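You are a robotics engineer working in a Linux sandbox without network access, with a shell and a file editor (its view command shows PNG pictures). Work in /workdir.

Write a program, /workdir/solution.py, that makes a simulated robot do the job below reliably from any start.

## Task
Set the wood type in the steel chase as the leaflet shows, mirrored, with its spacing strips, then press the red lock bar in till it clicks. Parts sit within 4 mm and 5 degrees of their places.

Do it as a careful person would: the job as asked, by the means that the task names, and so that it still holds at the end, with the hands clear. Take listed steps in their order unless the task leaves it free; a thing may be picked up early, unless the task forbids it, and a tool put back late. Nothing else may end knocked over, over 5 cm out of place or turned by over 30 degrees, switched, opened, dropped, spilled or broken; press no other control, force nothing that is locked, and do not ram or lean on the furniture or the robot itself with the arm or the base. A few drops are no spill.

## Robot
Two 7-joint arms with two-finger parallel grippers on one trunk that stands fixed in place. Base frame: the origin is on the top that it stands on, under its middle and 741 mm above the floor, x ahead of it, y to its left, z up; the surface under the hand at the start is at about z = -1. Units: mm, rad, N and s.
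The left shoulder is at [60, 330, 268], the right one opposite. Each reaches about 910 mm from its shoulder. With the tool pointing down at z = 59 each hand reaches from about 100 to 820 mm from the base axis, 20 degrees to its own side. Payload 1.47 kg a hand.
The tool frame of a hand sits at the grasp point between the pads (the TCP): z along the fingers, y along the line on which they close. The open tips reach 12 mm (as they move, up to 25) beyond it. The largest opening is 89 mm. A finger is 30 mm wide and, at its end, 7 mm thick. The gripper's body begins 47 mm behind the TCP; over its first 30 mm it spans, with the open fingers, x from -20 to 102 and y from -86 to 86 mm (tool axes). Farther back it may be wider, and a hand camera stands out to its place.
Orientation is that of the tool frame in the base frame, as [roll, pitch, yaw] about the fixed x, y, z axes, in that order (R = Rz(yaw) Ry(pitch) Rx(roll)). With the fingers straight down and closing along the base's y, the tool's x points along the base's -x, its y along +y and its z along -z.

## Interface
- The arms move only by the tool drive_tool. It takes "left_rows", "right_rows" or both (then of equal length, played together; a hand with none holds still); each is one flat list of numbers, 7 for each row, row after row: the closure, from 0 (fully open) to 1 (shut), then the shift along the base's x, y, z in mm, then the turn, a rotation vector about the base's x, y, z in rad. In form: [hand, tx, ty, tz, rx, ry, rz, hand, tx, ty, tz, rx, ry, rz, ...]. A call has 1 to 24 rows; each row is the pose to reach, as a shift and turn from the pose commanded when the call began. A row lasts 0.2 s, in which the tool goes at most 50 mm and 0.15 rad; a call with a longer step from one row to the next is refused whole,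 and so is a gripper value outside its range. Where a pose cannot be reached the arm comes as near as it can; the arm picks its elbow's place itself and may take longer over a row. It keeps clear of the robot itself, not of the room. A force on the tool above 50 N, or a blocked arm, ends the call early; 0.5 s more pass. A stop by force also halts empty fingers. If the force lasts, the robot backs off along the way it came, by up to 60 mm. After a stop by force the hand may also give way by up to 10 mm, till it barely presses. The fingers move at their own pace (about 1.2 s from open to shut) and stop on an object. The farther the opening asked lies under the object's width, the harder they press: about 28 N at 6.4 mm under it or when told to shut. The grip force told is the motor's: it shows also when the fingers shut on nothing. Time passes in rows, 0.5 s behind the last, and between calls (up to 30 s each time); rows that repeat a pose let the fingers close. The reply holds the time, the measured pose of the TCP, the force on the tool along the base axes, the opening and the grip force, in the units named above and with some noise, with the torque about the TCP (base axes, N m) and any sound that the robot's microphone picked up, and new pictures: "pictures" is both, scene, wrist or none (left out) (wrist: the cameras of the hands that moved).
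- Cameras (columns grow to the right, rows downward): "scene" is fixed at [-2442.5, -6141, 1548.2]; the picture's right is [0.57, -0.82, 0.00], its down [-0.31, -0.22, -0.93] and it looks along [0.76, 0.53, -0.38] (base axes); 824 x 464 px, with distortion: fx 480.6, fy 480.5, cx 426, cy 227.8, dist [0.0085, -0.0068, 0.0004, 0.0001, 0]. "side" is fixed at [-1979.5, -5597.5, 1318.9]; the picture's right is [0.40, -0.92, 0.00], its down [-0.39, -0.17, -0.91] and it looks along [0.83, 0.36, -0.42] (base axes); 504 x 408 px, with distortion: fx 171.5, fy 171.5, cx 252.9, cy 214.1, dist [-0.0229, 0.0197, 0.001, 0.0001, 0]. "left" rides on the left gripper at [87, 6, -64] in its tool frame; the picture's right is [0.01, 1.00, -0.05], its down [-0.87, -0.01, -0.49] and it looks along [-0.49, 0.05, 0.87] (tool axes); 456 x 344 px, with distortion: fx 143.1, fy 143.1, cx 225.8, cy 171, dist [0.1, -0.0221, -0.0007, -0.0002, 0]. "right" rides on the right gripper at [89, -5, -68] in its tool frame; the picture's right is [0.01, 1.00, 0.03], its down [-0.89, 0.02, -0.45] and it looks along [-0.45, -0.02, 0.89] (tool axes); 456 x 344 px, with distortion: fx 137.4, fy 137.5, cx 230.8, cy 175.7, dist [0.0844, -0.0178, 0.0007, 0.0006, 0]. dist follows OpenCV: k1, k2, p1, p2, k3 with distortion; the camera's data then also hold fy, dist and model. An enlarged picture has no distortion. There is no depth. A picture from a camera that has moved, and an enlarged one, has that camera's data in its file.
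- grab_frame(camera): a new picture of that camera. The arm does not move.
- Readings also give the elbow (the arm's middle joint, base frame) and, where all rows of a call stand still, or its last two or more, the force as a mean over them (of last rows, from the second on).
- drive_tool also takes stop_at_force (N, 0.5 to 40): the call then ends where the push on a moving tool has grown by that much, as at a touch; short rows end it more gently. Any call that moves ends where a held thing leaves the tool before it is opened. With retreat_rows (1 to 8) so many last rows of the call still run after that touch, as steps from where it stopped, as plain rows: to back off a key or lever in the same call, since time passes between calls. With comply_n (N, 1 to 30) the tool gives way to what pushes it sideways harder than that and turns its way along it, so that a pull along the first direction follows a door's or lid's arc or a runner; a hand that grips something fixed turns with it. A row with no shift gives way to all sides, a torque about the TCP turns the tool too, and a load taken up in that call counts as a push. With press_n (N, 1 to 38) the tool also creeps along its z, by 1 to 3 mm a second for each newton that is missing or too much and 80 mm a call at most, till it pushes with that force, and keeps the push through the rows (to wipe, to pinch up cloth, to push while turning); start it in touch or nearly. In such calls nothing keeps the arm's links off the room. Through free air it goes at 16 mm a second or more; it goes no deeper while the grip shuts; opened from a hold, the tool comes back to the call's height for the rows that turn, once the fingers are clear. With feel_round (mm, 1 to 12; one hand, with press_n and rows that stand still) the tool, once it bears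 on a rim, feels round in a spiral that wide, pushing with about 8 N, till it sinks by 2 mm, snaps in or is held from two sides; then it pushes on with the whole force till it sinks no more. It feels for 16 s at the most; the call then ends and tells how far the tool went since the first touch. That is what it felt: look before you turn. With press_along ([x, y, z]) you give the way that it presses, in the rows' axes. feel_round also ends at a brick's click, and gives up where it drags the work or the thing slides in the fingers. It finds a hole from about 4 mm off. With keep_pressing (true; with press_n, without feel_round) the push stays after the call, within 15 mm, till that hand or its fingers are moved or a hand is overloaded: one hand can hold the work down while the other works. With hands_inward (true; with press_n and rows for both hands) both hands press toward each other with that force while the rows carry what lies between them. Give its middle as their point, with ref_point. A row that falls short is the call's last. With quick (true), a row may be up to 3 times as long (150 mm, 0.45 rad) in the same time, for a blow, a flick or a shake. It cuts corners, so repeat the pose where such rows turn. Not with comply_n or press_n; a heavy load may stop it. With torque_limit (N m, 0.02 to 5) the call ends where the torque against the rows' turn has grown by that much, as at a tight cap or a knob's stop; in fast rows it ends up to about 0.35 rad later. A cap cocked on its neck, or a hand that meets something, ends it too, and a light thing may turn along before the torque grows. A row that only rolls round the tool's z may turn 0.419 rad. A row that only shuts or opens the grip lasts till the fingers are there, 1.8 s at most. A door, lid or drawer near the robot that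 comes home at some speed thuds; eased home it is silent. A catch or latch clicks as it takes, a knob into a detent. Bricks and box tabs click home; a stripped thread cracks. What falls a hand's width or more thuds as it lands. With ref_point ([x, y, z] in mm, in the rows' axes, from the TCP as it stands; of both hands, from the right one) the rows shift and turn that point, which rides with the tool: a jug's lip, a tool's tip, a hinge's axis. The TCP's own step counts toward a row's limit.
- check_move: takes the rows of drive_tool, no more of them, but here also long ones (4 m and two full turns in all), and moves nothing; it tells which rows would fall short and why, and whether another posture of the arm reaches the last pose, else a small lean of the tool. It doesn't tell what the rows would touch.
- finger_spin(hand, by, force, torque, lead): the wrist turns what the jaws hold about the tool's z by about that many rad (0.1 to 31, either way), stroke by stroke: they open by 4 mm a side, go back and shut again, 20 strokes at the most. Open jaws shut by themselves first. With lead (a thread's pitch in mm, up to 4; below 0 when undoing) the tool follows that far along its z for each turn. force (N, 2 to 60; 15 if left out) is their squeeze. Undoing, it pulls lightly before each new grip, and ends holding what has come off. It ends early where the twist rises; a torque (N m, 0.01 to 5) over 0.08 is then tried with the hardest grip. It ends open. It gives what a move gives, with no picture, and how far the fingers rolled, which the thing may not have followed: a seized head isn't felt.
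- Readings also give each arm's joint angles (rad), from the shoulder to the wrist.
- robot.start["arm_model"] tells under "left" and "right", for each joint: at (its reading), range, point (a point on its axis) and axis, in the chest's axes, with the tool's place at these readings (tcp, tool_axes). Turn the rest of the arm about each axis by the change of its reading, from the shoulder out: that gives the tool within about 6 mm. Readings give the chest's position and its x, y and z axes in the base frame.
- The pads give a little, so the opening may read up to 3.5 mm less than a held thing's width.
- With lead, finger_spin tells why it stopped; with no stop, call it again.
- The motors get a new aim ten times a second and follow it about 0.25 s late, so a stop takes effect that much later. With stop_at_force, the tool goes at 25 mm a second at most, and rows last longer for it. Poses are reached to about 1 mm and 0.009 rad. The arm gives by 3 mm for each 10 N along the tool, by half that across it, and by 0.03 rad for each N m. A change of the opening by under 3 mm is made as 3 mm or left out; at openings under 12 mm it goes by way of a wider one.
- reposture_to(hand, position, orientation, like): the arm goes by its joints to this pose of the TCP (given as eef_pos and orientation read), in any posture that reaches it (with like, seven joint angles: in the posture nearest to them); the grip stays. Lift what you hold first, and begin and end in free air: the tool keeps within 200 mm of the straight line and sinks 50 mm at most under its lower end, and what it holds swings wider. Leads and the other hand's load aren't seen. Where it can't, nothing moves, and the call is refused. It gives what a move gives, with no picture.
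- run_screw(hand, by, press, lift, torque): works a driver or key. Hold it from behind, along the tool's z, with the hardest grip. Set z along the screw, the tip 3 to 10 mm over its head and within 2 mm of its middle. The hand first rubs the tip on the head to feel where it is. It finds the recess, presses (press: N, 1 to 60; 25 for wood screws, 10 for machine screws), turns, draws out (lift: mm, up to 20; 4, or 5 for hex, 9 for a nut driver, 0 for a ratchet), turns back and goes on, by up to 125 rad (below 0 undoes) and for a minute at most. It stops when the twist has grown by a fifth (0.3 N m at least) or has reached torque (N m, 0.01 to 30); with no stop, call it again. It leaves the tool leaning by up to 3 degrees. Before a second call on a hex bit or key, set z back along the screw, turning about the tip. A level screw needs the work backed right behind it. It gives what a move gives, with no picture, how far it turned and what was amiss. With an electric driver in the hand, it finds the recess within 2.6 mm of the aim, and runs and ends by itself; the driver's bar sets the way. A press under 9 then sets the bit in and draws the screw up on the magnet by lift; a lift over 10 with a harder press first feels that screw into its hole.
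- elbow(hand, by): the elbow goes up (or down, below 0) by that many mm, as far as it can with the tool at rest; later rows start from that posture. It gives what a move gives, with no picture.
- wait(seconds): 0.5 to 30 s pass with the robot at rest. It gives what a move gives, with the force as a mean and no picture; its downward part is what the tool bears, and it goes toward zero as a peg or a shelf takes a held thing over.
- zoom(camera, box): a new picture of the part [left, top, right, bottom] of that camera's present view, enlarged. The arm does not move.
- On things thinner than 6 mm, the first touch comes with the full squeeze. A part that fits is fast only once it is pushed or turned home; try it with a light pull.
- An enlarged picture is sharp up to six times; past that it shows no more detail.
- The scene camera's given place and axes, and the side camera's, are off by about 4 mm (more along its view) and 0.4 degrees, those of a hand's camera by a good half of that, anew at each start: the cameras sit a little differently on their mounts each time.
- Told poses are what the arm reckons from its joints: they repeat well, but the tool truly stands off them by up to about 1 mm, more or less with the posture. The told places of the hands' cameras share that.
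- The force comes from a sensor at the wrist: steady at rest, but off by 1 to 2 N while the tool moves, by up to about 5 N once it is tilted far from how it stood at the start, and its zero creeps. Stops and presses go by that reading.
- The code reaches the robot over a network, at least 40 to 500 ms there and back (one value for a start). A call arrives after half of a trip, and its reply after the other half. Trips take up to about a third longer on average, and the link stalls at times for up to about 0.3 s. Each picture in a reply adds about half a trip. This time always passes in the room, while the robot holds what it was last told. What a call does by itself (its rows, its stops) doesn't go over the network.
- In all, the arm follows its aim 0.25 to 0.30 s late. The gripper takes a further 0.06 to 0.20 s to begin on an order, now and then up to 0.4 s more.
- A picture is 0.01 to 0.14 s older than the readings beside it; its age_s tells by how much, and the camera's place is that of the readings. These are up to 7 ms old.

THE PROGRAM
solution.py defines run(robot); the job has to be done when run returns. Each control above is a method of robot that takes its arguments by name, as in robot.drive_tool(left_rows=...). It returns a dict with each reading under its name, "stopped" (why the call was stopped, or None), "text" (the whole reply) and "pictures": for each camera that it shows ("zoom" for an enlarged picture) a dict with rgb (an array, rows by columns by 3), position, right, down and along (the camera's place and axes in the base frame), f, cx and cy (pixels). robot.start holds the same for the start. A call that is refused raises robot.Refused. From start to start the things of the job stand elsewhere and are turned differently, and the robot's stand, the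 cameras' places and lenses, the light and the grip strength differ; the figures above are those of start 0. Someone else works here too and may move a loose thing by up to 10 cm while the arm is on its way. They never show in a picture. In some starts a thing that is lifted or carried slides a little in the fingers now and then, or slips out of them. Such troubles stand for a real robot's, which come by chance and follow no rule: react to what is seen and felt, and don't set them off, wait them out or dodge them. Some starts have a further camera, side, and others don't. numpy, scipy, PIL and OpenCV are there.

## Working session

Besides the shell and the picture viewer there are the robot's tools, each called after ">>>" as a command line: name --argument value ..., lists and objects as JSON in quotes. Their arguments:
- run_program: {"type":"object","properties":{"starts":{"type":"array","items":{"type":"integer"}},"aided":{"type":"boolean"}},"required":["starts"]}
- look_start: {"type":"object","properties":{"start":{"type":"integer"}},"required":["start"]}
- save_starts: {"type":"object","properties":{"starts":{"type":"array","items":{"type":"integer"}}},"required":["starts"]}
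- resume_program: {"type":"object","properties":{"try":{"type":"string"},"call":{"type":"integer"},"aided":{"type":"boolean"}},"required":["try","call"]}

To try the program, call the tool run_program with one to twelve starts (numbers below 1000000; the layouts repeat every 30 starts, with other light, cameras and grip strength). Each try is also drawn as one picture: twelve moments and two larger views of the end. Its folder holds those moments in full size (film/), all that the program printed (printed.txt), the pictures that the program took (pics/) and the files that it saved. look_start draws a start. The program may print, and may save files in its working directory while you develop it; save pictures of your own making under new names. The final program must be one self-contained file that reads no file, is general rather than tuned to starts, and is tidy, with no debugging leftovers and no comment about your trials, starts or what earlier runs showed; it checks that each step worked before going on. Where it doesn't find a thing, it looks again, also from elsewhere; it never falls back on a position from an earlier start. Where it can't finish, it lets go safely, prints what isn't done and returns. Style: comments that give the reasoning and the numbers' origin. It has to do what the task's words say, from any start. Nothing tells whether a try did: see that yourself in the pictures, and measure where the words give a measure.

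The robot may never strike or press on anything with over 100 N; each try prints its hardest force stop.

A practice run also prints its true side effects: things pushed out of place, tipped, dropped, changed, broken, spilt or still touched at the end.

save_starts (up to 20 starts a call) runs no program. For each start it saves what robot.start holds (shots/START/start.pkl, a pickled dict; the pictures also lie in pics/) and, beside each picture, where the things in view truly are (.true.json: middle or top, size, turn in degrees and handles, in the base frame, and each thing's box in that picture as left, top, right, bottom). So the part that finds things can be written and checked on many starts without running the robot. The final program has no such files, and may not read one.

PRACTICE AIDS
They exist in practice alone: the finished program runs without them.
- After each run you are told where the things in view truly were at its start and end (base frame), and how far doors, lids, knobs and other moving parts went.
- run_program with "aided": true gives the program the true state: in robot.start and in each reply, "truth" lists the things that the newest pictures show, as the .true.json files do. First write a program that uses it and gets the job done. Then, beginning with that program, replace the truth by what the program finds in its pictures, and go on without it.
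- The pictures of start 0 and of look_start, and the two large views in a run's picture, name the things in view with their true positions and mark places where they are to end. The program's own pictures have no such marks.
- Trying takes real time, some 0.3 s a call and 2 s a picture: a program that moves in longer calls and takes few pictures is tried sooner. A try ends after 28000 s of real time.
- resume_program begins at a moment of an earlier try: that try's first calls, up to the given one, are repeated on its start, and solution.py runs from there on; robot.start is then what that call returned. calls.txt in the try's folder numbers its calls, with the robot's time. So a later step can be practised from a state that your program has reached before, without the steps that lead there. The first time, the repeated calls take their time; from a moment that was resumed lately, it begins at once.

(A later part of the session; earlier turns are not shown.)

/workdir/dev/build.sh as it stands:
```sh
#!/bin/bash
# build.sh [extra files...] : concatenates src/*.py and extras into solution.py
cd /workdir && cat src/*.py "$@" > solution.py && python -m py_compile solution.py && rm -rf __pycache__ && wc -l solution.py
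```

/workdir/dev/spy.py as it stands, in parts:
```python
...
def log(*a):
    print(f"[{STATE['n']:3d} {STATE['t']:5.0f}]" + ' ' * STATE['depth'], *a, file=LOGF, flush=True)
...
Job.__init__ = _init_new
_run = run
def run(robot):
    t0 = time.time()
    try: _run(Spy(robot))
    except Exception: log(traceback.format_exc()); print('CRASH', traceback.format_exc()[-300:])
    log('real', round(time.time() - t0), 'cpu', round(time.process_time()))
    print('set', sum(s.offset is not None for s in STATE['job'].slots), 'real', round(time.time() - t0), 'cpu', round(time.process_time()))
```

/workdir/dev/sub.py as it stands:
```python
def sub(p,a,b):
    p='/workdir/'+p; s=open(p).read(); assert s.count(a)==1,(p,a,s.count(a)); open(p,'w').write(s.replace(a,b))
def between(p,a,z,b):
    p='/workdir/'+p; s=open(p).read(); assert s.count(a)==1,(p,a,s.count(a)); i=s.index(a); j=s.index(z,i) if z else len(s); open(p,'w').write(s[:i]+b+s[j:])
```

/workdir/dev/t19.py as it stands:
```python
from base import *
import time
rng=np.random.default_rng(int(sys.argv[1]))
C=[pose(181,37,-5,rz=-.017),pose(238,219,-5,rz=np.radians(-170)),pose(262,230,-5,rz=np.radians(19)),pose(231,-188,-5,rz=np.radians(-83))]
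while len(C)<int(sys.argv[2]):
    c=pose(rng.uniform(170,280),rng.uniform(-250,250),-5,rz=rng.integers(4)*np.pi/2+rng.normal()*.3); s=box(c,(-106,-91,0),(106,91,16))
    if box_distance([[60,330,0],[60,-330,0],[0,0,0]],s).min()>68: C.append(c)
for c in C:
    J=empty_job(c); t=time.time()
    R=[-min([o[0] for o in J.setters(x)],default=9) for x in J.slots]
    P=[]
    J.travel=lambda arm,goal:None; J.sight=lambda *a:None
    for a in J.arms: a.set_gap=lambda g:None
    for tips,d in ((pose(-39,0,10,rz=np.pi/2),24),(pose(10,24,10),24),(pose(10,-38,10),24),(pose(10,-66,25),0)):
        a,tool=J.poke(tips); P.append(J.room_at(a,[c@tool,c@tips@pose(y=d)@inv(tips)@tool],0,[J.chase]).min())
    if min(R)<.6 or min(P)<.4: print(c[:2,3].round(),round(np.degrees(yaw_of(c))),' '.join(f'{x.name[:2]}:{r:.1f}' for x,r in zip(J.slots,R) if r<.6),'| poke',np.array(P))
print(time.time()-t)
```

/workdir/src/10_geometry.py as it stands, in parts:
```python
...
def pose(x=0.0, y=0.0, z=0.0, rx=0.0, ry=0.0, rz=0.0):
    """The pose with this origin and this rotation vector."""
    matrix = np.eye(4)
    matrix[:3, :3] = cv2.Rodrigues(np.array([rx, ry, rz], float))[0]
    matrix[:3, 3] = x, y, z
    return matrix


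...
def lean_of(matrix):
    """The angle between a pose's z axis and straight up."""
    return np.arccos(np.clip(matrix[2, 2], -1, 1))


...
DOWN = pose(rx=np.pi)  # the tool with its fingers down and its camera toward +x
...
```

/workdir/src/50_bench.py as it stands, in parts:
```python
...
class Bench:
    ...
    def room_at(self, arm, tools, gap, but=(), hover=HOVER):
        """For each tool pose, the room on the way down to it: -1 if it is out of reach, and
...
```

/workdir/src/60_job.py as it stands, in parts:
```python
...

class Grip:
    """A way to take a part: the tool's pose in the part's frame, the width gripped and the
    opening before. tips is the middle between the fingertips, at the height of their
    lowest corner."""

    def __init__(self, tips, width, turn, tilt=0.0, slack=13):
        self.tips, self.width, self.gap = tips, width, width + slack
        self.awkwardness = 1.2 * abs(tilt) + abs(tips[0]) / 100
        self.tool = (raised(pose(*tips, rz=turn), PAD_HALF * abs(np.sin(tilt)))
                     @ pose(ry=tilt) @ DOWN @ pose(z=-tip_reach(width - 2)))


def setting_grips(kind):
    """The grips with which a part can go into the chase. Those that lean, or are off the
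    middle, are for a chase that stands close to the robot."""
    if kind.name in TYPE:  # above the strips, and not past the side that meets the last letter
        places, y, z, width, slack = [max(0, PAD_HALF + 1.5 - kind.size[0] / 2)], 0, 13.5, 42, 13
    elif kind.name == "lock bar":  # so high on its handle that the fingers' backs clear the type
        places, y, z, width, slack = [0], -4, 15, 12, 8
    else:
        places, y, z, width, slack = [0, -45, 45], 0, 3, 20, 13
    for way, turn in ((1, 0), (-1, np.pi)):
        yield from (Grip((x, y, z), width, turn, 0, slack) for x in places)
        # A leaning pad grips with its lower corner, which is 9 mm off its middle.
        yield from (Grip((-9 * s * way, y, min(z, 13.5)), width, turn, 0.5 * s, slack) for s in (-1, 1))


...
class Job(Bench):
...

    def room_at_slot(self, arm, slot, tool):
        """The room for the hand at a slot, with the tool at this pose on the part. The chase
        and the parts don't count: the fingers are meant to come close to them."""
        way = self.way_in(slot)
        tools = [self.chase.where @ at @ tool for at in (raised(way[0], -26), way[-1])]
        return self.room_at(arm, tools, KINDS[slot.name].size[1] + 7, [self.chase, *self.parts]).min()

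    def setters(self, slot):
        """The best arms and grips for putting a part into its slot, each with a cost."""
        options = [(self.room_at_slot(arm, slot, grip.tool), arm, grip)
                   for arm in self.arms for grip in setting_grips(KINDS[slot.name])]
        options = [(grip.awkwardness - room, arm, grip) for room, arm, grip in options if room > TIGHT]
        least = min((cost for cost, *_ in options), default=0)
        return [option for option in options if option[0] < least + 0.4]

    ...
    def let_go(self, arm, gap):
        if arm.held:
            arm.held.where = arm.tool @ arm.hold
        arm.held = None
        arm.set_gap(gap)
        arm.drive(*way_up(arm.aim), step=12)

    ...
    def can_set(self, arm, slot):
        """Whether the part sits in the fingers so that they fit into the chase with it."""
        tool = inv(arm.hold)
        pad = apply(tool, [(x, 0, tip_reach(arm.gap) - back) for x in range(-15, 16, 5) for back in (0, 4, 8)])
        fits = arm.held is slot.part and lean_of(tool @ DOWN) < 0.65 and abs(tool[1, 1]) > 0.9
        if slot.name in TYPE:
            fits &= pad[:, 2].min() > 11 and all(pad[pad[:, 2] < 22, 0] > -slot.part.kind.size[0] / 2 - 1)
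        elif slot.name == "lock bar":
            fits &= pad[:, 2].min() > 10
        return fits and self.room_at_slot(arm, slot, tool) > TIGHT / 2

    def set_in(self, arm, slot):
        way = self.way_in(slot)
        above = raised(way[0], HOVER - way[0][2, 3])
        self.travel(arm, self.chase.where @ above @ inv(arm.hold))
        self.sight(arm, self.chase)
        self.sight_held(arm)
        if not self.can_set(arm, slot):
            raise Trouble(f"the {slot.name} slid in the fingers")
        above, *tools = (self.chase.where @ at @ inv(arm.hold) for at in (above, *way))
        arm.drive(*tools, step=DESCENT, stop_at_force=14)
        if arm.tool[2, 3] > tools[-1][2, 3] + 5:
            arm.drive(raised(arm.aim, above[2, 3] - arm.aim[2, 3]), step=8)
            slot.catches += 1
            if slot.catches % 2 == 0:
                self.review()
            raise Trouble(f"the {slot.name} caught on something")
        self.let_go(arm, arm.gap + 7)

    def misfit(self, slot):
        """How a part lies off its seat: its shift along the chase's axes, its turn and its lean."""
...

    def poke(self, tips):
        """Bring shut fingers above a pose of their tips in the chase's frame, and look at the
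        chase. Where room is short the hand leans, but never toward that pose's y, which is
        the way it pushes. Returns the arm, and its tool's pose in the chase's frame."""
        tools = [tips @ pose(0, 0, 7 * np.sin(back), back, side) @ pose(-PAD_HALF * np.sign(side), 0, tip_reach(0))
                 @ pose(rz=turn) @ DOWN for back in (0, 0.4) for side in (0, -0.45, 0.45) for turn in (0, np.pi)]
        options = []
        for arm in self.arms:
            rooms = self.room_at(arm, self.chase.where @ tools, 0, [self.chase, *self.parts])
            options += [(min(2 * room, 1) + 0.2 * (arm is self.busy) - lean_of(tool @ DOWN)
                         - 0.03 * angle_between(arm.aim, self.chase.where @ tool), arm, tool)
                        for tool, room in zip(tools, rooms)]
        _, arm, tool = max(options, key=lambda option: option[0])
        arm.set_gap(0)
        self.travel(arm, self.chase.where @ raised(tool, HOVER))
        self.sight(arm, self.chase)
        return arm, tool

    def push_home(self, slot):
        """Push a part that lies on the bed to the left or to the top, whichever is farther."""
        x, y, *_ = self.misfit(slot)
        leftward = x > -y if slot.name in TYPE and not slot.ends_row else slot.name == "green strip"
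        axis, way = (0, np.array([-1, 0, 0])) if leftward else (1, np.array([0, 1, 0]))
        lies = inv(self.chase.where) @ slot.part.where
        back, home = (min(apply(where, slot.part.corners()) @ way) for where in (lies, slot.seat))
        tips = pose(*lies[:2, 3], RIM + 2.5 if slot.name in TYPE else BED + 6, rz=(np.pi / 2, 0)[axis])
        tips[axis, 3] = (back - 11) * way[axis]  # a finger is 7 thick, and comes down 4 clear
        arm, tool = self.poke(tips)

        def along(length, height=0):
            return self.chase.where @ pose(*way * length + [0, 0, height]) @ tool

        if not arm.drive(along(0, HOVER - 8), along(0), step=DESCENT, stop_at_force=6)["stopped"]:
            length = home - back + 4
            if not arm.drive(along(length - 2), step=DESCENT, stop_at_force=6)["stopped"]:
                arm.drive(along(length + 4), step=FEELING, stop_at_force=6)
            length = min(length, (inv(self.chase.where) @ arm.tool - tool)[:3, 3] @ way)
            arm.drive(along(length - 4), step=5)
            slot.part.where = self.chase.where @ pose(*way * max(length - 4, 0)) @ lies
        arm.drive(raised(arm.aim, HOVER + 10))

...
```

```bash
cd /workdir && python - <<'EOF'
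import sys; sys.path.insert(0,'dev')
from sub import *
J='src/60_job.py'
sub(J,'''        yield from (Grip((-9 * s * way, y, min(z, 13.5)), width, turn, 0.5 * s, slack) for s in (-1, 1))
''','''        yield from (Grip((-9 * np.sign(tilt) * way, y, min(z, 13.5)), width, turn, tilt, slack)
                    for tilt in (-0.8, -0.5, 0.5, 0.8))
''')
sub(J,'lean_of(tool @ DOWN) < 0.65','lean_of(tool @ DOWN) < 0.92')
sub(J,'def room_at_slot(self, arm, slot, tool):','def room_at_slot(self, arm, slot, tool, width):')
sub(J,'KINDS[slot.name].size[1] + 7, [self','width + RELEASE, [self')
sub(J,'self.room_at_slot(arm, slot, grip.tool)','self.room_at_slot(arm, slot, grip.tool, grip.width)')
sub(J,'self.room_at_slot(arm, slot, tool) >','self.room_at_slot(arm, slot, tool, arm.gap) >')
sub(J,'''        self.let_go(arm, arm.gap + 7)

''','''        self.let_go(arm, arm.gap + RELEASE)

''')
sub(J,'arm.gap + 7)','arm.gap + RELEASE)')
sub(J,'''class Grip:''','''RELEASE = 7.0  # how far the fingers open in the chase; more would push on the type


class Grip:''')
sub(J,'def poke(self, tips):','def poke(self, tips, length=0.0):')
sub(J,'''        the way it pushes. Returns''','''        the way it will push for some length. Returns''')
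sub(J,'''            rooms = self.room_at(arm, self.chase.where @ tools, 0, [self.chase, *self.parts])
''','''            rooms = np.min([self.room_at(arm, self.chase.where @ pose(*tips[:3, 1] * far) @ tools, 0,
                                         [self.chase, *self.parts]) for far in (0, length)], 0)
''')
sub(J,'''        arm, tool = self.poke(tips)
''','''        length = home - back + 4
        arm, tool = self.poke(tips, length)
''')
sub(J,'''            length = home - back + 4
            if not''','''            if not''')
S='dev/spy.py'
sub(S,'''_run = run
''','''_run = run
_print = print
def print(*a, **k):
    if 'file' in k: return _print(*a, **k)
    if str(a[0]).startswith('Trying'): log('PRINT', *a); RETRY.append(a[0][14:].replace('the ', '').replace(' out of fingers', '').replace('had to be looked for', 'sought'))
    else: _print(*[str(x)[:70] if 'Giving' in str(x) else x for x in a])
RETRY = []
''')
sub(S,"round(time.process_time()))\n    print('set'","round(time.process_time()))\n    print(*[f'{k}x{len(list(g))}'.replace('x1', '') for k, g in itertools.groupby(RETRY)][:14])\n    print('set'")
EOF
cd dev; python t19.py 0 70; cd ..; dev/build.sh dev/spy.py
```

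```text
[181.  37.] -1 gr:0.6 st:0.5 | poke [-0.01  1.    1.    1.  ]
[238. 219.] -170 E:0.4 W:0.2 lo:0.3 | poke [0.42 1.   0.67 1.  ]
[262. 230.] 19 Y:0.5 | poke [0.71 1.   0.47 1.  ]
[184.  85.] -164 C:0.3 | poke [1.   0.42 1.   1.  ]
[262. 144.] 90  | poke [1.   0.28 1.   1.  ]
[239. 214.] 79 U:0.3 C:-0.1 | poke [1.   0.8  0.04 1.  ]
[279. 224.] 1  | poke [1.   0.32 0.55 0.87]
[183. 115.] 167 C:0.4 | poke [1.   0.86 1.   1.  ]
[258. 212.] 87 C:-0.1 | poke [0.67 1.   0.39 1.  ]
[ 249. -242.] 3 st:0.6 | poke [0.82 1.   0.74 0.61]
[186.  85.] 11  | poke [0.96 0.26 1.   1.  ]
[171. 136.] 158 C:0.3 W:0.3 | poke [0.75 1.   0.85 1.  ]
[191.  39.] -77 lo:-0.1 | poke [0.82 1.   1.   0.65]
[224. 244.] 150 U:0.3 C:-0.1 br:0.6 E:0.3 E:0.3 W:0.0 | poke [1.   1.   0.51 0.58]
[ 230. -194.] -90 W:0.6 lo:0.5 | poke [1.   1.   1.   0.52]
0.8674407005310059
1693 solution.py
```

>>> run_program --starts '[0,1,5,7,14,20,21,22]' --aided true

```text
start 0: the program ran to its end; ended at 864 s after 510 calls; force stops 0; side effects: none; picture: runs/019_start0/film.png
truly, at the start (base frame, mm): steel chase middle [280.0, -153.0, 7.0], turned -176.0 degrees; green spacing strip middle [425.0, 66.0, 5.0], turned 160.0 degrees; brown spacing strip middle [265.0, 178.0, 5.0], turned 67.0 degrees; brown spacing strip middle [254.0, -640.0, 5.0], turned 160.0 degrees; wood letter c middle [200.0, -405.0, 11.0], turned 136.0 degrees; wood letter u middle [467.0, 192.0, 11.0], turned -28.0 degrees; wood letter r middle [373.0, 217.0, 11.0], turned 130.0 degrees; wood letter r middle [446.0, -175.0, 11.0], turned 53.0 degrees; wood letter y middle [440.0, 349.0, 11.0], turned 126.0 degrees; wood letter e middle [293.0, -493.0, 11.0], turned 156.0 degrees; wood letter k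 middle [399.0, -301.0, 11.0], turned -137.0 degrees; star block middle [283.0, 40.0, 11.0], turned 7.0 degrees; lock bar middle [472.0, -505.0, 10.0], turned 153.0 degrees; wood letter t middle [376.0, -358.0, 11.0], turned -120.0 degrees; leaflet middle [612.0, -93.0, 132.0], turned -87.0 degrees; wood letter a middle [299.0, -297.0, 11.0], turned -109.0 degrees
truly, at the end (base frame, mm): 
Giving up: the C could not be set. Still to do: set the C, set the bro
U slipped.x2 left arm has no clear way.x2 C slipped. no hand can get at C.x25
set 6 real 883 cpu 115

start 1: the program crashed; ended at 979 s after 478 calls; force stops 0; side effects: none; picture: runs/019_start1/film.png
truly, at the start (base frame, mm): steel chase middle [258.0, -138.0, 0.0], turned -16.0 degrees; green spacing strip middle [269.0, -488.0, -2.0], turned -114.0 degrees; brown spacing strip middle [347.0, 56.0, -2.0], turned -111.0 degrees; brown spacing strip middle [416.0, 63.0, -2.0], turned -107.0 degrees; wood letter c middle [333.0, -404.0, 3.0], turned 86.0 degrees; wood letter u middle [223.0, 247.0, 3.0], turned -82.0 degrees; wood letter r middle [210.0, 33.0, 3.0], turned 85.0 degrees; wood letter r middle [108.0, -29.0, 3.0], turned 90.0 degrees; wood letter y middle [180.0, 109.0, 3.0], turned -155.0 degrees; wood letter w middle [65.0, 156.0, 3.0], turned 143.0 degrees; wood letter e middle [325.0, 273.0, 3.0], turned 72.0 degrees; wood letter e middle [41.0, -242.0, 3.0], turned -116.0 degrees; wood letter k middle [413.0, 229.0, 3.0], turned -33.0 degrees; star block middle [130.0, -500.0, 3.0], turned 56.0 degrees; lock bar middle [258.0, -627.0, 2.0], turned -80.0 degrees; leaflet middle [572.0, -157.0, 124.0], turned -104.0 degrees
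truly, at the end (base frame, mm): steel chase middle [259.0, -137.0, 0.0], turned -16.0 degrees; green spacing strip middle [182.0, -115.0, 2.0], turned 164.0 degrees; brown spacing strip middle [286.0, -78.0, 2.0], turned 164.0 degrees; brown spacing strip middle [269.0, -138.0, 2.0], turned 164.0 degrees; wood letter c middle [340.0, -126.0, 7.0], turned -16.0 degrees; wood letter u middle [311.0, -117.0, 7.0], turned -16.0 degrees; wood letter r middle [251.0, -100.0, 7.0], turned -16.0 degrees; wood letter r middle [281.0, -109.0, 7.0], turned -16.0 degrees; wood letter y middle [218.0, -91.0, 7.0], turned -16.0 degrees; wood letter w middle [316.0, -183.0, 7.0], turned -16.0 degrees; wood letter e middle [283.0, -174.0, 7.0], turned -14.0 degrees; wood letter e middle [259.0, -168.0, 7.0], turned -14.0 degrees; wood letter k middle [231.0, -159.0, 7.0], turned -16.0 degrees; star block middle [199.0, -150.0, 7.0], turned 164.0 degrees; lock bar middle [251.0, -200.0, 6.0], turned -16.0 degrees
The forme is set, and the lock bar has clicked.
Traceback (most recent call last):
  File "solution.py", line 1692, in run
    print(*[f'{k}x{len(list(g))}'.replace('x1', '') for k, g in itertools.groupby(RETRY)][:14])
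    ~~~~~^^^^^^^^^^^^^^^^^^^^^^^^^^^^^^^^^^^^^^^^^^^^^^^^^^^^^^^^^^^^^^^^^^^^^^^^^^^^^^^^^^^^^^
  File "solution.py", line 1684, in print
    if str(a[0]).startswith('Trying'): log('PRINT', *a); RETRY.append(a[0][14:].replace('the ', '').replace(' out of fingers', '').replace('had to be looked for', 'sought'))
           ~^^^
IndexError: tuple index out of range

start 5: the program ran to its end; ended at 691 s after 425 calls; force stops 0; side effects: none; picture: runs/019_start5/film.png
truly, at the start (base frame, mm): steel chase middle [273.0, 139.0, 4.0], turned 86.0 degrees; green spacing strip middle [548.0, -137.0, 2.0], turned -82.0 degrees; brown spacing strip middle [475.0, 519.0, 2.0], turned 58.0 degrees; brown spacing strip middle [357.0, 598.0, 2.0], turned 69.0 degrees; wood letter c middle [277.0, 308.0, 8.0], turned -96.0 degrees; wood letter u middle [288.0, 399.0, 8.0], turned 2.0 degrees; wood letter r middle [463.0, 166.0, 8.0], turned -160.0 degrees; wood letter r middle [365.0, 328.0, 8.0], turned -128.0 degrees; wood letter y middle [387.0, 488.0, 8.0], turned -84.0 degrees; wood letter w middle [124.0, 26.0, 8.0], turned 86.0 degrees; wood letter e middle [392.0, -194.0, 8.0], turned 73.0 degrees; wood letter e middle [308.0, -185.0, 8.0], turned 11.0 degrees; wood letter k middle [275.0, -277.0, 8.0], turned 7.0 degrees; star block middle [403.0, -20.0, 8.0], turned -161.0 degrees; lock bar middle [317.0, -395.0, 7.0], turned -56.0 degrees; leaflet middle [660.0, 135.0, 129.0], turned -87.0 degrees
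truly, at the end (base frame, mm): steel chase middle [273.0, 139.0, 4.0], turned 86.0 degrees; green spacing strip middle [267.0, 60.0, 6.0], turned 86.0 degrees; brown spacing strip middle [209.0, 153.0, 6.0], turned -94.0 degrees; brown spacing strip middle [271.0, 150.0, 6.0], turned 86.0 degrees; wood letter c middle [244.0, 216.0, 12.0], turned 86.0 degrees; wood letter u middle [242.0, 187.0, 12.0], turned 86.0 degrees; wood letter r middle [238.0, 124.0, 12.0], turned 86.0 degrees; wood letter r middle [240.0, 156.0, 12.0], turned 86.0 degrees; wood letter y middle [236.0, 90.0, 12.0], turned 86.0 degrees; wood letter w middle [306.0, 205.0, 12.0], turned 86.0 degrees; wood letter e middle [303.0, 171.0, 12.0], turned 85.0 degrees; wood letter e middle [302.0, 146.0, 12.0], turned 86.0 degrees; wood letter k middle [300.0, 117.0, 12.0], turned 86.0 degrees; star block middle [297.0, 84.0, 12.0], turned -94.0 degrees; lock bar middle [336.0, 145.0, 11.0], turned 86.0 degrees
The forme is set, and the lock bar has clicked.
fingers missed brown strip. brown strip sought.
set 14 real 757 cpu 48

start 7: the program ran to its end; ended at 721 s after 445 calls; force stops 0; side effects: none; picture: runs/019_start7/film.png
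truly, at the start (base frame, mm): steel chase middle [308.0, 168.0, 6.0], turned -104.0 degrees; green spacing strip middle [282.0, 631.0, 4.0], turned -117.0 degrees; brown spacing strip middle [476.0, 356.0, 4.0], turned -117.0 degrees; brown spacing strip middle [507.0, -138.0, 4.0], turned -27.0 degrees; wood letter c middle [265.0, 412.0, 10.0], turned 129.0 degrees; wood letter u middle [497.0, 232.0, 10.0], turned 3.0 degrees; wood letter r middle [373.0, -266.0, 10.0], turned 164.0 degrees; wood letter y middle [226.0, 331.0, 10.0], turned 154.0 degrees; wood letter w middle [432.0, 548.0, 10.0], turned -83.0 degrees; wood letter e middle [472.0, 78.0, 10.0], turned 153.0 degrees; wood letter e middle [476.0, -31.0, 10.0], turned -19.0 degrees; star block middle [328.0, 320.0, 10.0], turned 175.0 degrees; lock bar middle [203.0, -316.0, 9.0], turned 130.0 degrees; leaflet middle [649.0, 92.0, 131.0], turned -100.0 degrees; wood letter a middle [255.0, -103.0, 10.0], turned -68.0 degrees; wood letter t middle [335.0, -210.0, 10.0], turned -42.0 degrees
truly, at the end (base frame, mm): steel chase middle [308.0, 168.0, 6.0], turned -104.0 degrees; green spacing strip middle [328.0, 245.0, 8.0], turned 76.0 degrees; brown spacing strip middle [369.0, 142.0, 8.0], turned 76.0 degrees; brown spacing strip middle [308.0, 157.0, 8.0], turned -104.0 degrees; wood letter c middle [323.0, 87.0, 14.0], turned -104.0 degrees; wood letter u middle [330.0, 116.0, 14.0], turned -104.0 degrees; wood letter r middle [345.0, 177.0, 14.0], turned -104.0 degrees; wood letter r middle [338.0, 146.0, 14.0], turned -104.0 degrees; wood letter y middle [353.0, 210.0, 14.0], turned -104.0 degrees; wood letter w middle [265.0, 110.0, 14.0], turned -104.0 degrees; wood letter e middle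 [279.0, 167.0, 14.0], turned -104.0 degrees; wood letter e middle [273.0, 143.0, 14.0], turned -104.0 degrees; wood letter k middle [286.0, 195.0, 14.0], turned -104.0 degrees; star block middle [294.0, 227.0, 14.0], turned -104.0 degrees; lock bar middle [245.0, 173.0, 13.0], turned -104.0 degrees
The forme is set, and the lock bar has clicked.
R sought. left arm has no clear way.x3
set 14 real 761 cpu 50

start 14: the program ran to its end; ended at 1184 s after 590 calls; force stops 0; side effects: none; picture: runs/019_start14/film.png
truly, at the start (base frame, mm): steel chase middle [181.0, 37.0, 0.0], turned -1.0 degrees; green spacing strip middle [389.0, 135.0, -2.0], turned -38.0 degrees; brown spacing strip middle [267.0, 381.0, -2.0], turned -28.0 degrees; brown spacing strip middle [296.0, -324.0, -2.0], turned 179.0 degrees; wood letter c middle [427.0, -350.0, 3.0], turned 69.0 degrees; wood letter u middle [401.0, 26.0, 3.0], turned 91.0 degrees; wood letter r middle [421.0, 420.0, 3.0], turned -87.0 degrees; wood letter r middle [239.0, 173.0, 3.0], turned -25.0 degrees; wood letter y middle [132.0, 224.0, 3.0], turned -112.0 degrees; wood letter w middle [365.0, 287.0, 3.0], turned -178.0 degrees; wood letter e middle [260.0, 276.0, 3.0], turned 103.0 degrees; wood letter e middle [-16.0, -242.0, 3.0], turned -54.0 degrees; wood letter k middle [306.0, 576.0, 3.0], turned 97.0 degrees; star block middle [310.0, -136.0, 3.0], turned 120.0 degrees; lock bar middle [414.0, -206.0, 2.0], turned 1.0 degrees; leaflet middle [573.0, 97.0, 124.0], turned -89.0 degrees
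truly, at the end (base frame, mm): steel chase middle [181.0, 37.0, 0.0], turned -1.0 degrees; green spacing strip middle [101.0, 40.0, 2.0], turned -1.0 degrees; brown spacing strip middle [192.0, 102.0, 2.0], turned 179.0 degrees; brown spacing strip middle [191.0, 40.0, 2.0], turned 179.0 degrees; wood letter c middle [257.0, 69.0, 7.0], turned -1.0 degrees; wood letter u middle [227.0, 70.0, 7.0], turned -1.0 degrees; wood letter r middle [196.0, 71.0, 7.0], turned -1.0 degrees; wood letter r middle [164.0, 71.0, 7.0], turned -1.0 degrees; wood letter y middle [130.0, 72.0, 7.0], turned -1.0 degrees; wood letter w middle [248.0, 7.0, 7.0], turned -1.0 degrees; wood letter e middle [188.0, 9.0, 7.0], turned -1.0 degrees; wood letter e middle [213.0, 8.0, 7.0], turned -1.0 degrees; wood letter k middle [159.0, 10.0, 7.0], turned -1.0 degrees; star block middle [126.0, 10.0, 7.0], turned 179.0 degrees; lock bar middle [190.0, -25.0, 6.0], turned -2.0 degrees
The forme is set, and the lock bar has clicked.
chase sought. star slipped. star slid in fingers. star caught on something. star slid in fingers. star caught on something. something lay where E was to be laid down. W sought.
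set 14 real 1141 cpu 58

start 20: the program ran to its end; ended at 1094 s after 604 calls; force stops 0; side effects: none; picture: runs/019_start20/film.png
truly, at the start (base frame, mm): steel chase middle [262.0, 230.0, 6.0], turned 19.0 degrees; green spacing strip middle [-17.0, 544.0, 4.0], turned 35.0 degrees; brown spacing strip middle [243.0, 749.0, 4.0], turned -128.0 degrees; brown spacing strip middle [437.0, 20.0, 4.0], turned 131.0 degrees; wood letter c middle [98.0, 423.0, 9.0], turned 102.0 degrees; wood letter u middle [280.0, 395.0, 9.0], turned 66.0 degrees; wood letter r middle [137.0, 567.0, 9.0], turned -112.0 degrees; wood letter r middle [86.0, 79.0, 9.0], turned -172.0 degrees; wood letter y middle [180.0, 2.0, 9.0], turned -159.0 degrees; wood letter w middle [307.0, 77.0, 9.0], turned -69.0 degrees; wood letter e middle [286.0, 509.0, 9.0], turned 90.0 degrees; wood letter e middle [231.0, -105.0, 9.0], turned 115.0 degrees; wood letter k middle [403.0, 555.0, 9.0], turned -117.0 degrees; star block middle [223.0, 493.0, 9.0], turned 101.0 degrees; lock bar middle [412.0, -171.0, 8.0], turned -69.0 degrees; wood letter t middle [343.0, -7.0, 9.0], turned -68.0 degrees
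truly, at the end (base frame, mm): steel chase middle [262.0, 230.0, 6.0], turned 19.0 degrees; green spacing strip middle [186.0, 204.0, 8.0], turned 19.0 degrees; brown spacing strip middle [243.0, 749.0, 4.0], turned -128.0 degrees; brown spacing strip middle [251.0, 295.0, 8.0], turned 19.0 degrees; wood letter c middle [322.0, 286.0, 13.0], turned 19.0 degrees; wood letter u middle [294.0, 277.0, 13.0], turned 19.0 degrees; wood letter r middle [264.0, 266.0, 13.0], turned 19.0 degrees; wood letter r middle [234.0, 256.0, 13.0], turned 19.0 degrees; wood letter y middle [202.0, 245.0, 13.0], turned 19.0 degrees; wood letter w middle [307.0, 77.0, 9.0], turned -69.0 degrees; wood letter e middle [286.0, 509.0, 9.0], turned 90.0 degrees; wood letter e middle [231.0, -105.0, 9.0], turned 115.0 degrees; wood letter k middle [403.0, 555.0, 9.0], turned -117.0 degrees; star block middle [223.0, 493.0, 9.0], turned 101.0 degrees; lock bar middle [412.0, -171.0, 8.0], turned -69.0 degrees
Giving up: the C could not be set. Still to do: set the C, set the bro
right arm has no clear way.x4
set 6 real 1063 cpu 54

start 21: the program ran to its end; ended at 1089 s after 583 calls; force stops 0; side effects: none; picture: runs/019_start21/film.png
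truly, at the start (base frame, mm): steel chase middle [238.0, 219.0, 1.0], turned -170.0 degrees; green spacing strip middle [84.0, 490.0, -1.0], turned 22.0 degrees; brown spacing strip middle [236.0, -125.0, -1.0], turned -1.0 degrees; brown spacing strip middle [210.0, 669.0, -1.0], turned 45.0 degrees; wood letter c middle [184.0, 419.0, 5.0], turned -137.0 degrees; wood letter u middle [370.0, 86.0, 5.0], turned 31.0 degrees; wood letter r middle [-19.0, 737.0, 5.0], turned 180.0 degrees; wood letter r middle [310.0, 381.0, 5.0], turned -32.0 degrees; wood letter y middle [49.0, 658.0, 5.0], turned 57.0 degrees; wood letter w middle [510.0, -197.0, 5.0], turned -64.0 degrees; wood letter e middle [444.0, 2.0, 5.0], turned -154.0 degrees; wood letter e middle [72.0, 147.0, 5.0], turned 153.0 degrees; wood letter k middle [354.0, 501.0, 5.0], turned 23.0 degrees; star block middle [240.0, 477.0, 5.0], turned 119.0 degrees; lock bar middle [361.0, -161.0, 4.0], turned 31.0 degrees; wood letter t middle [330.0, 32.0, 5.0], turned -127.0 degrees
truly, at the end (base frame, mm): steel chase middle [238.0, 219.0, 1.0], turned -170.0 degrees; green spacing strip middle [317.0, 232.0, 3.0], turned -170.0 degrees; brown spacing strip middle [239.0, 154.0, 3.0], turned -170.0 degrees; brown spacing strip middle [229.0, 215.0, 3.0], turned 9.0 degrees; wood letter c middle [170.0, 174.0, 9.0], turned -170.0 degrees; wood letter u middle [199.0, 178.0, 9.0], turned -170.0 degrees; wood letter r middle [229.0, 183.0, 9.0], turned -170.0 degrees; wood letter r middle [261.0, 189.0, 9.0], turned -170.0 degrees; wood letter y middle [295.0, 194.0, 9.0], turned -170.0 degrees; wood letter w middle [168.0, 237.0, 9.0], turned -171.0 degrees; wood letter e middle [201.0, 243.0, 9.0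], turned -171.0 degrees; wood letter e middle [225.0, 246.0, 9.0], turned -171.0 degrees; wood letter k middle [254.0, 250.0, 9.0], turned -171.0 degrees; star block middle [286.0, 256.0, 9.0], turned -171.0 degrees; lock bar middle [218.0, 279.0, 8.0], turned -170.0 degrees
Giving up: the lock bar did not click. Still to do: lock the forme.
fingers missed R. R sought. R slipped. lock bar slipped. right arm fell short of a pose.x2 right arm has no clear way.x2
set 14 real 1079 cpu 65

start 22: the program ran to its end; ended at 1595 s after 949 calls; force stops 0; side effects: none; picture: runs/019_start22/film.png
truly, at the start (base frame, mm): steel chase middle [231.0, -188.0, 8.0], turned -83.0 degrees; green spacing strip middle [313.0, -399.0, 6.0], turned -156.0 degrees; brown spacing strip middle [326.0, 47.0, 6.0], turned 92.0 degrees; brown spacing strip middle [235.0, 267.0, 6.0], turned 109.0 degrees; wood letter c middle [114.0, -488.0, 11.0], turned -94.0 degrees; wood letter u middle [62.0, -561.0, 11.0], turned 73.0 degrees; wood letter r middle [41.0, -90.0, 11.0], turned -72.0 degrees; wood letter r middle [-73.0, 65.0, 11.0], turned -169.0 degrees; wood letter y middle [71.0, -194.0, 11.0], turned -29.0 degrees; wood letter w middle [108.0, 125.0, 11.0], turned 42.0 degrees; wood letter e middle [220.0, 112.0, 11.0], turned -145.0 degrees; wood letter e middle [138.0, 20.0, 11.0], turned -129.0 degrees; wood letter k middle [83.0, -412.0, 11.0], turned 111.0 degrees; star block middle [201.0, -38.0, 11.0], turned 162.0 degrees; lock bar middle [361.0, -679.0, 10.0], turned 36.0 degrees; leaflet middle [501.0, -146.0, 132.0], turned -83.0 degrees
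truly, at the end (base frame, mm): steel chase middle [231.0, -188.0, 8.0], turned -83.0 degrees; green spacing strip middle [222.0, -109.0, 10.0], turned -83.0 degrees; brown spacing strip middle [297.0, -191.0, 10.0], turned 97.0 degrees; brown spacing strip middle [235.0, -197.0, 10.0], turned -83.0 degrees; wood letter c middle [274.0, -259.0, 15.0], turned -83.0 degrees; wood letter u middle [270.0, -229.0, 15.0], turned -83.0 degrees; wood letter r middle [263.0, -167.0, 15.0], turned -83.0 degrees; wood letter r middle [267.0, -198.0, 15.0], turned -83.0 degrees; wood letter y middle [259.0, -133.0, 15.0], turned -83.0 degrees; wood letter w middle [417.0, -589.0, 11.0], turned -66.0 degrees; wood letter e middle [208.0, -240.0, 15.0], turned -78.0 degrees; wood letter e middle [205.0, -211.0, 15.0], turned -83.0 degrees; wood letter k middle [201.0, -174.0, 15.0], turned -83.0 degrees; star block middle [197.0, -140.0, 15.0], turned 97.0 degrees; lock bar middle [361.0, -679.0, 10.0], turned 35.0 degrees
Giving up: the W is nowhere to be seen. Still to do: set the W, set th
no hand can get at R. left arm has no clear way. right arm has no clear way.x2 left arm has no clear way.x2 right arm has no clear way.x2 no hand can get at R. left arm has no clear way. right arm has no clear way.x2 right arm fell short of a pose. no hand can get at K. chase sought.
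set 12 real 1564 cpu 124
```

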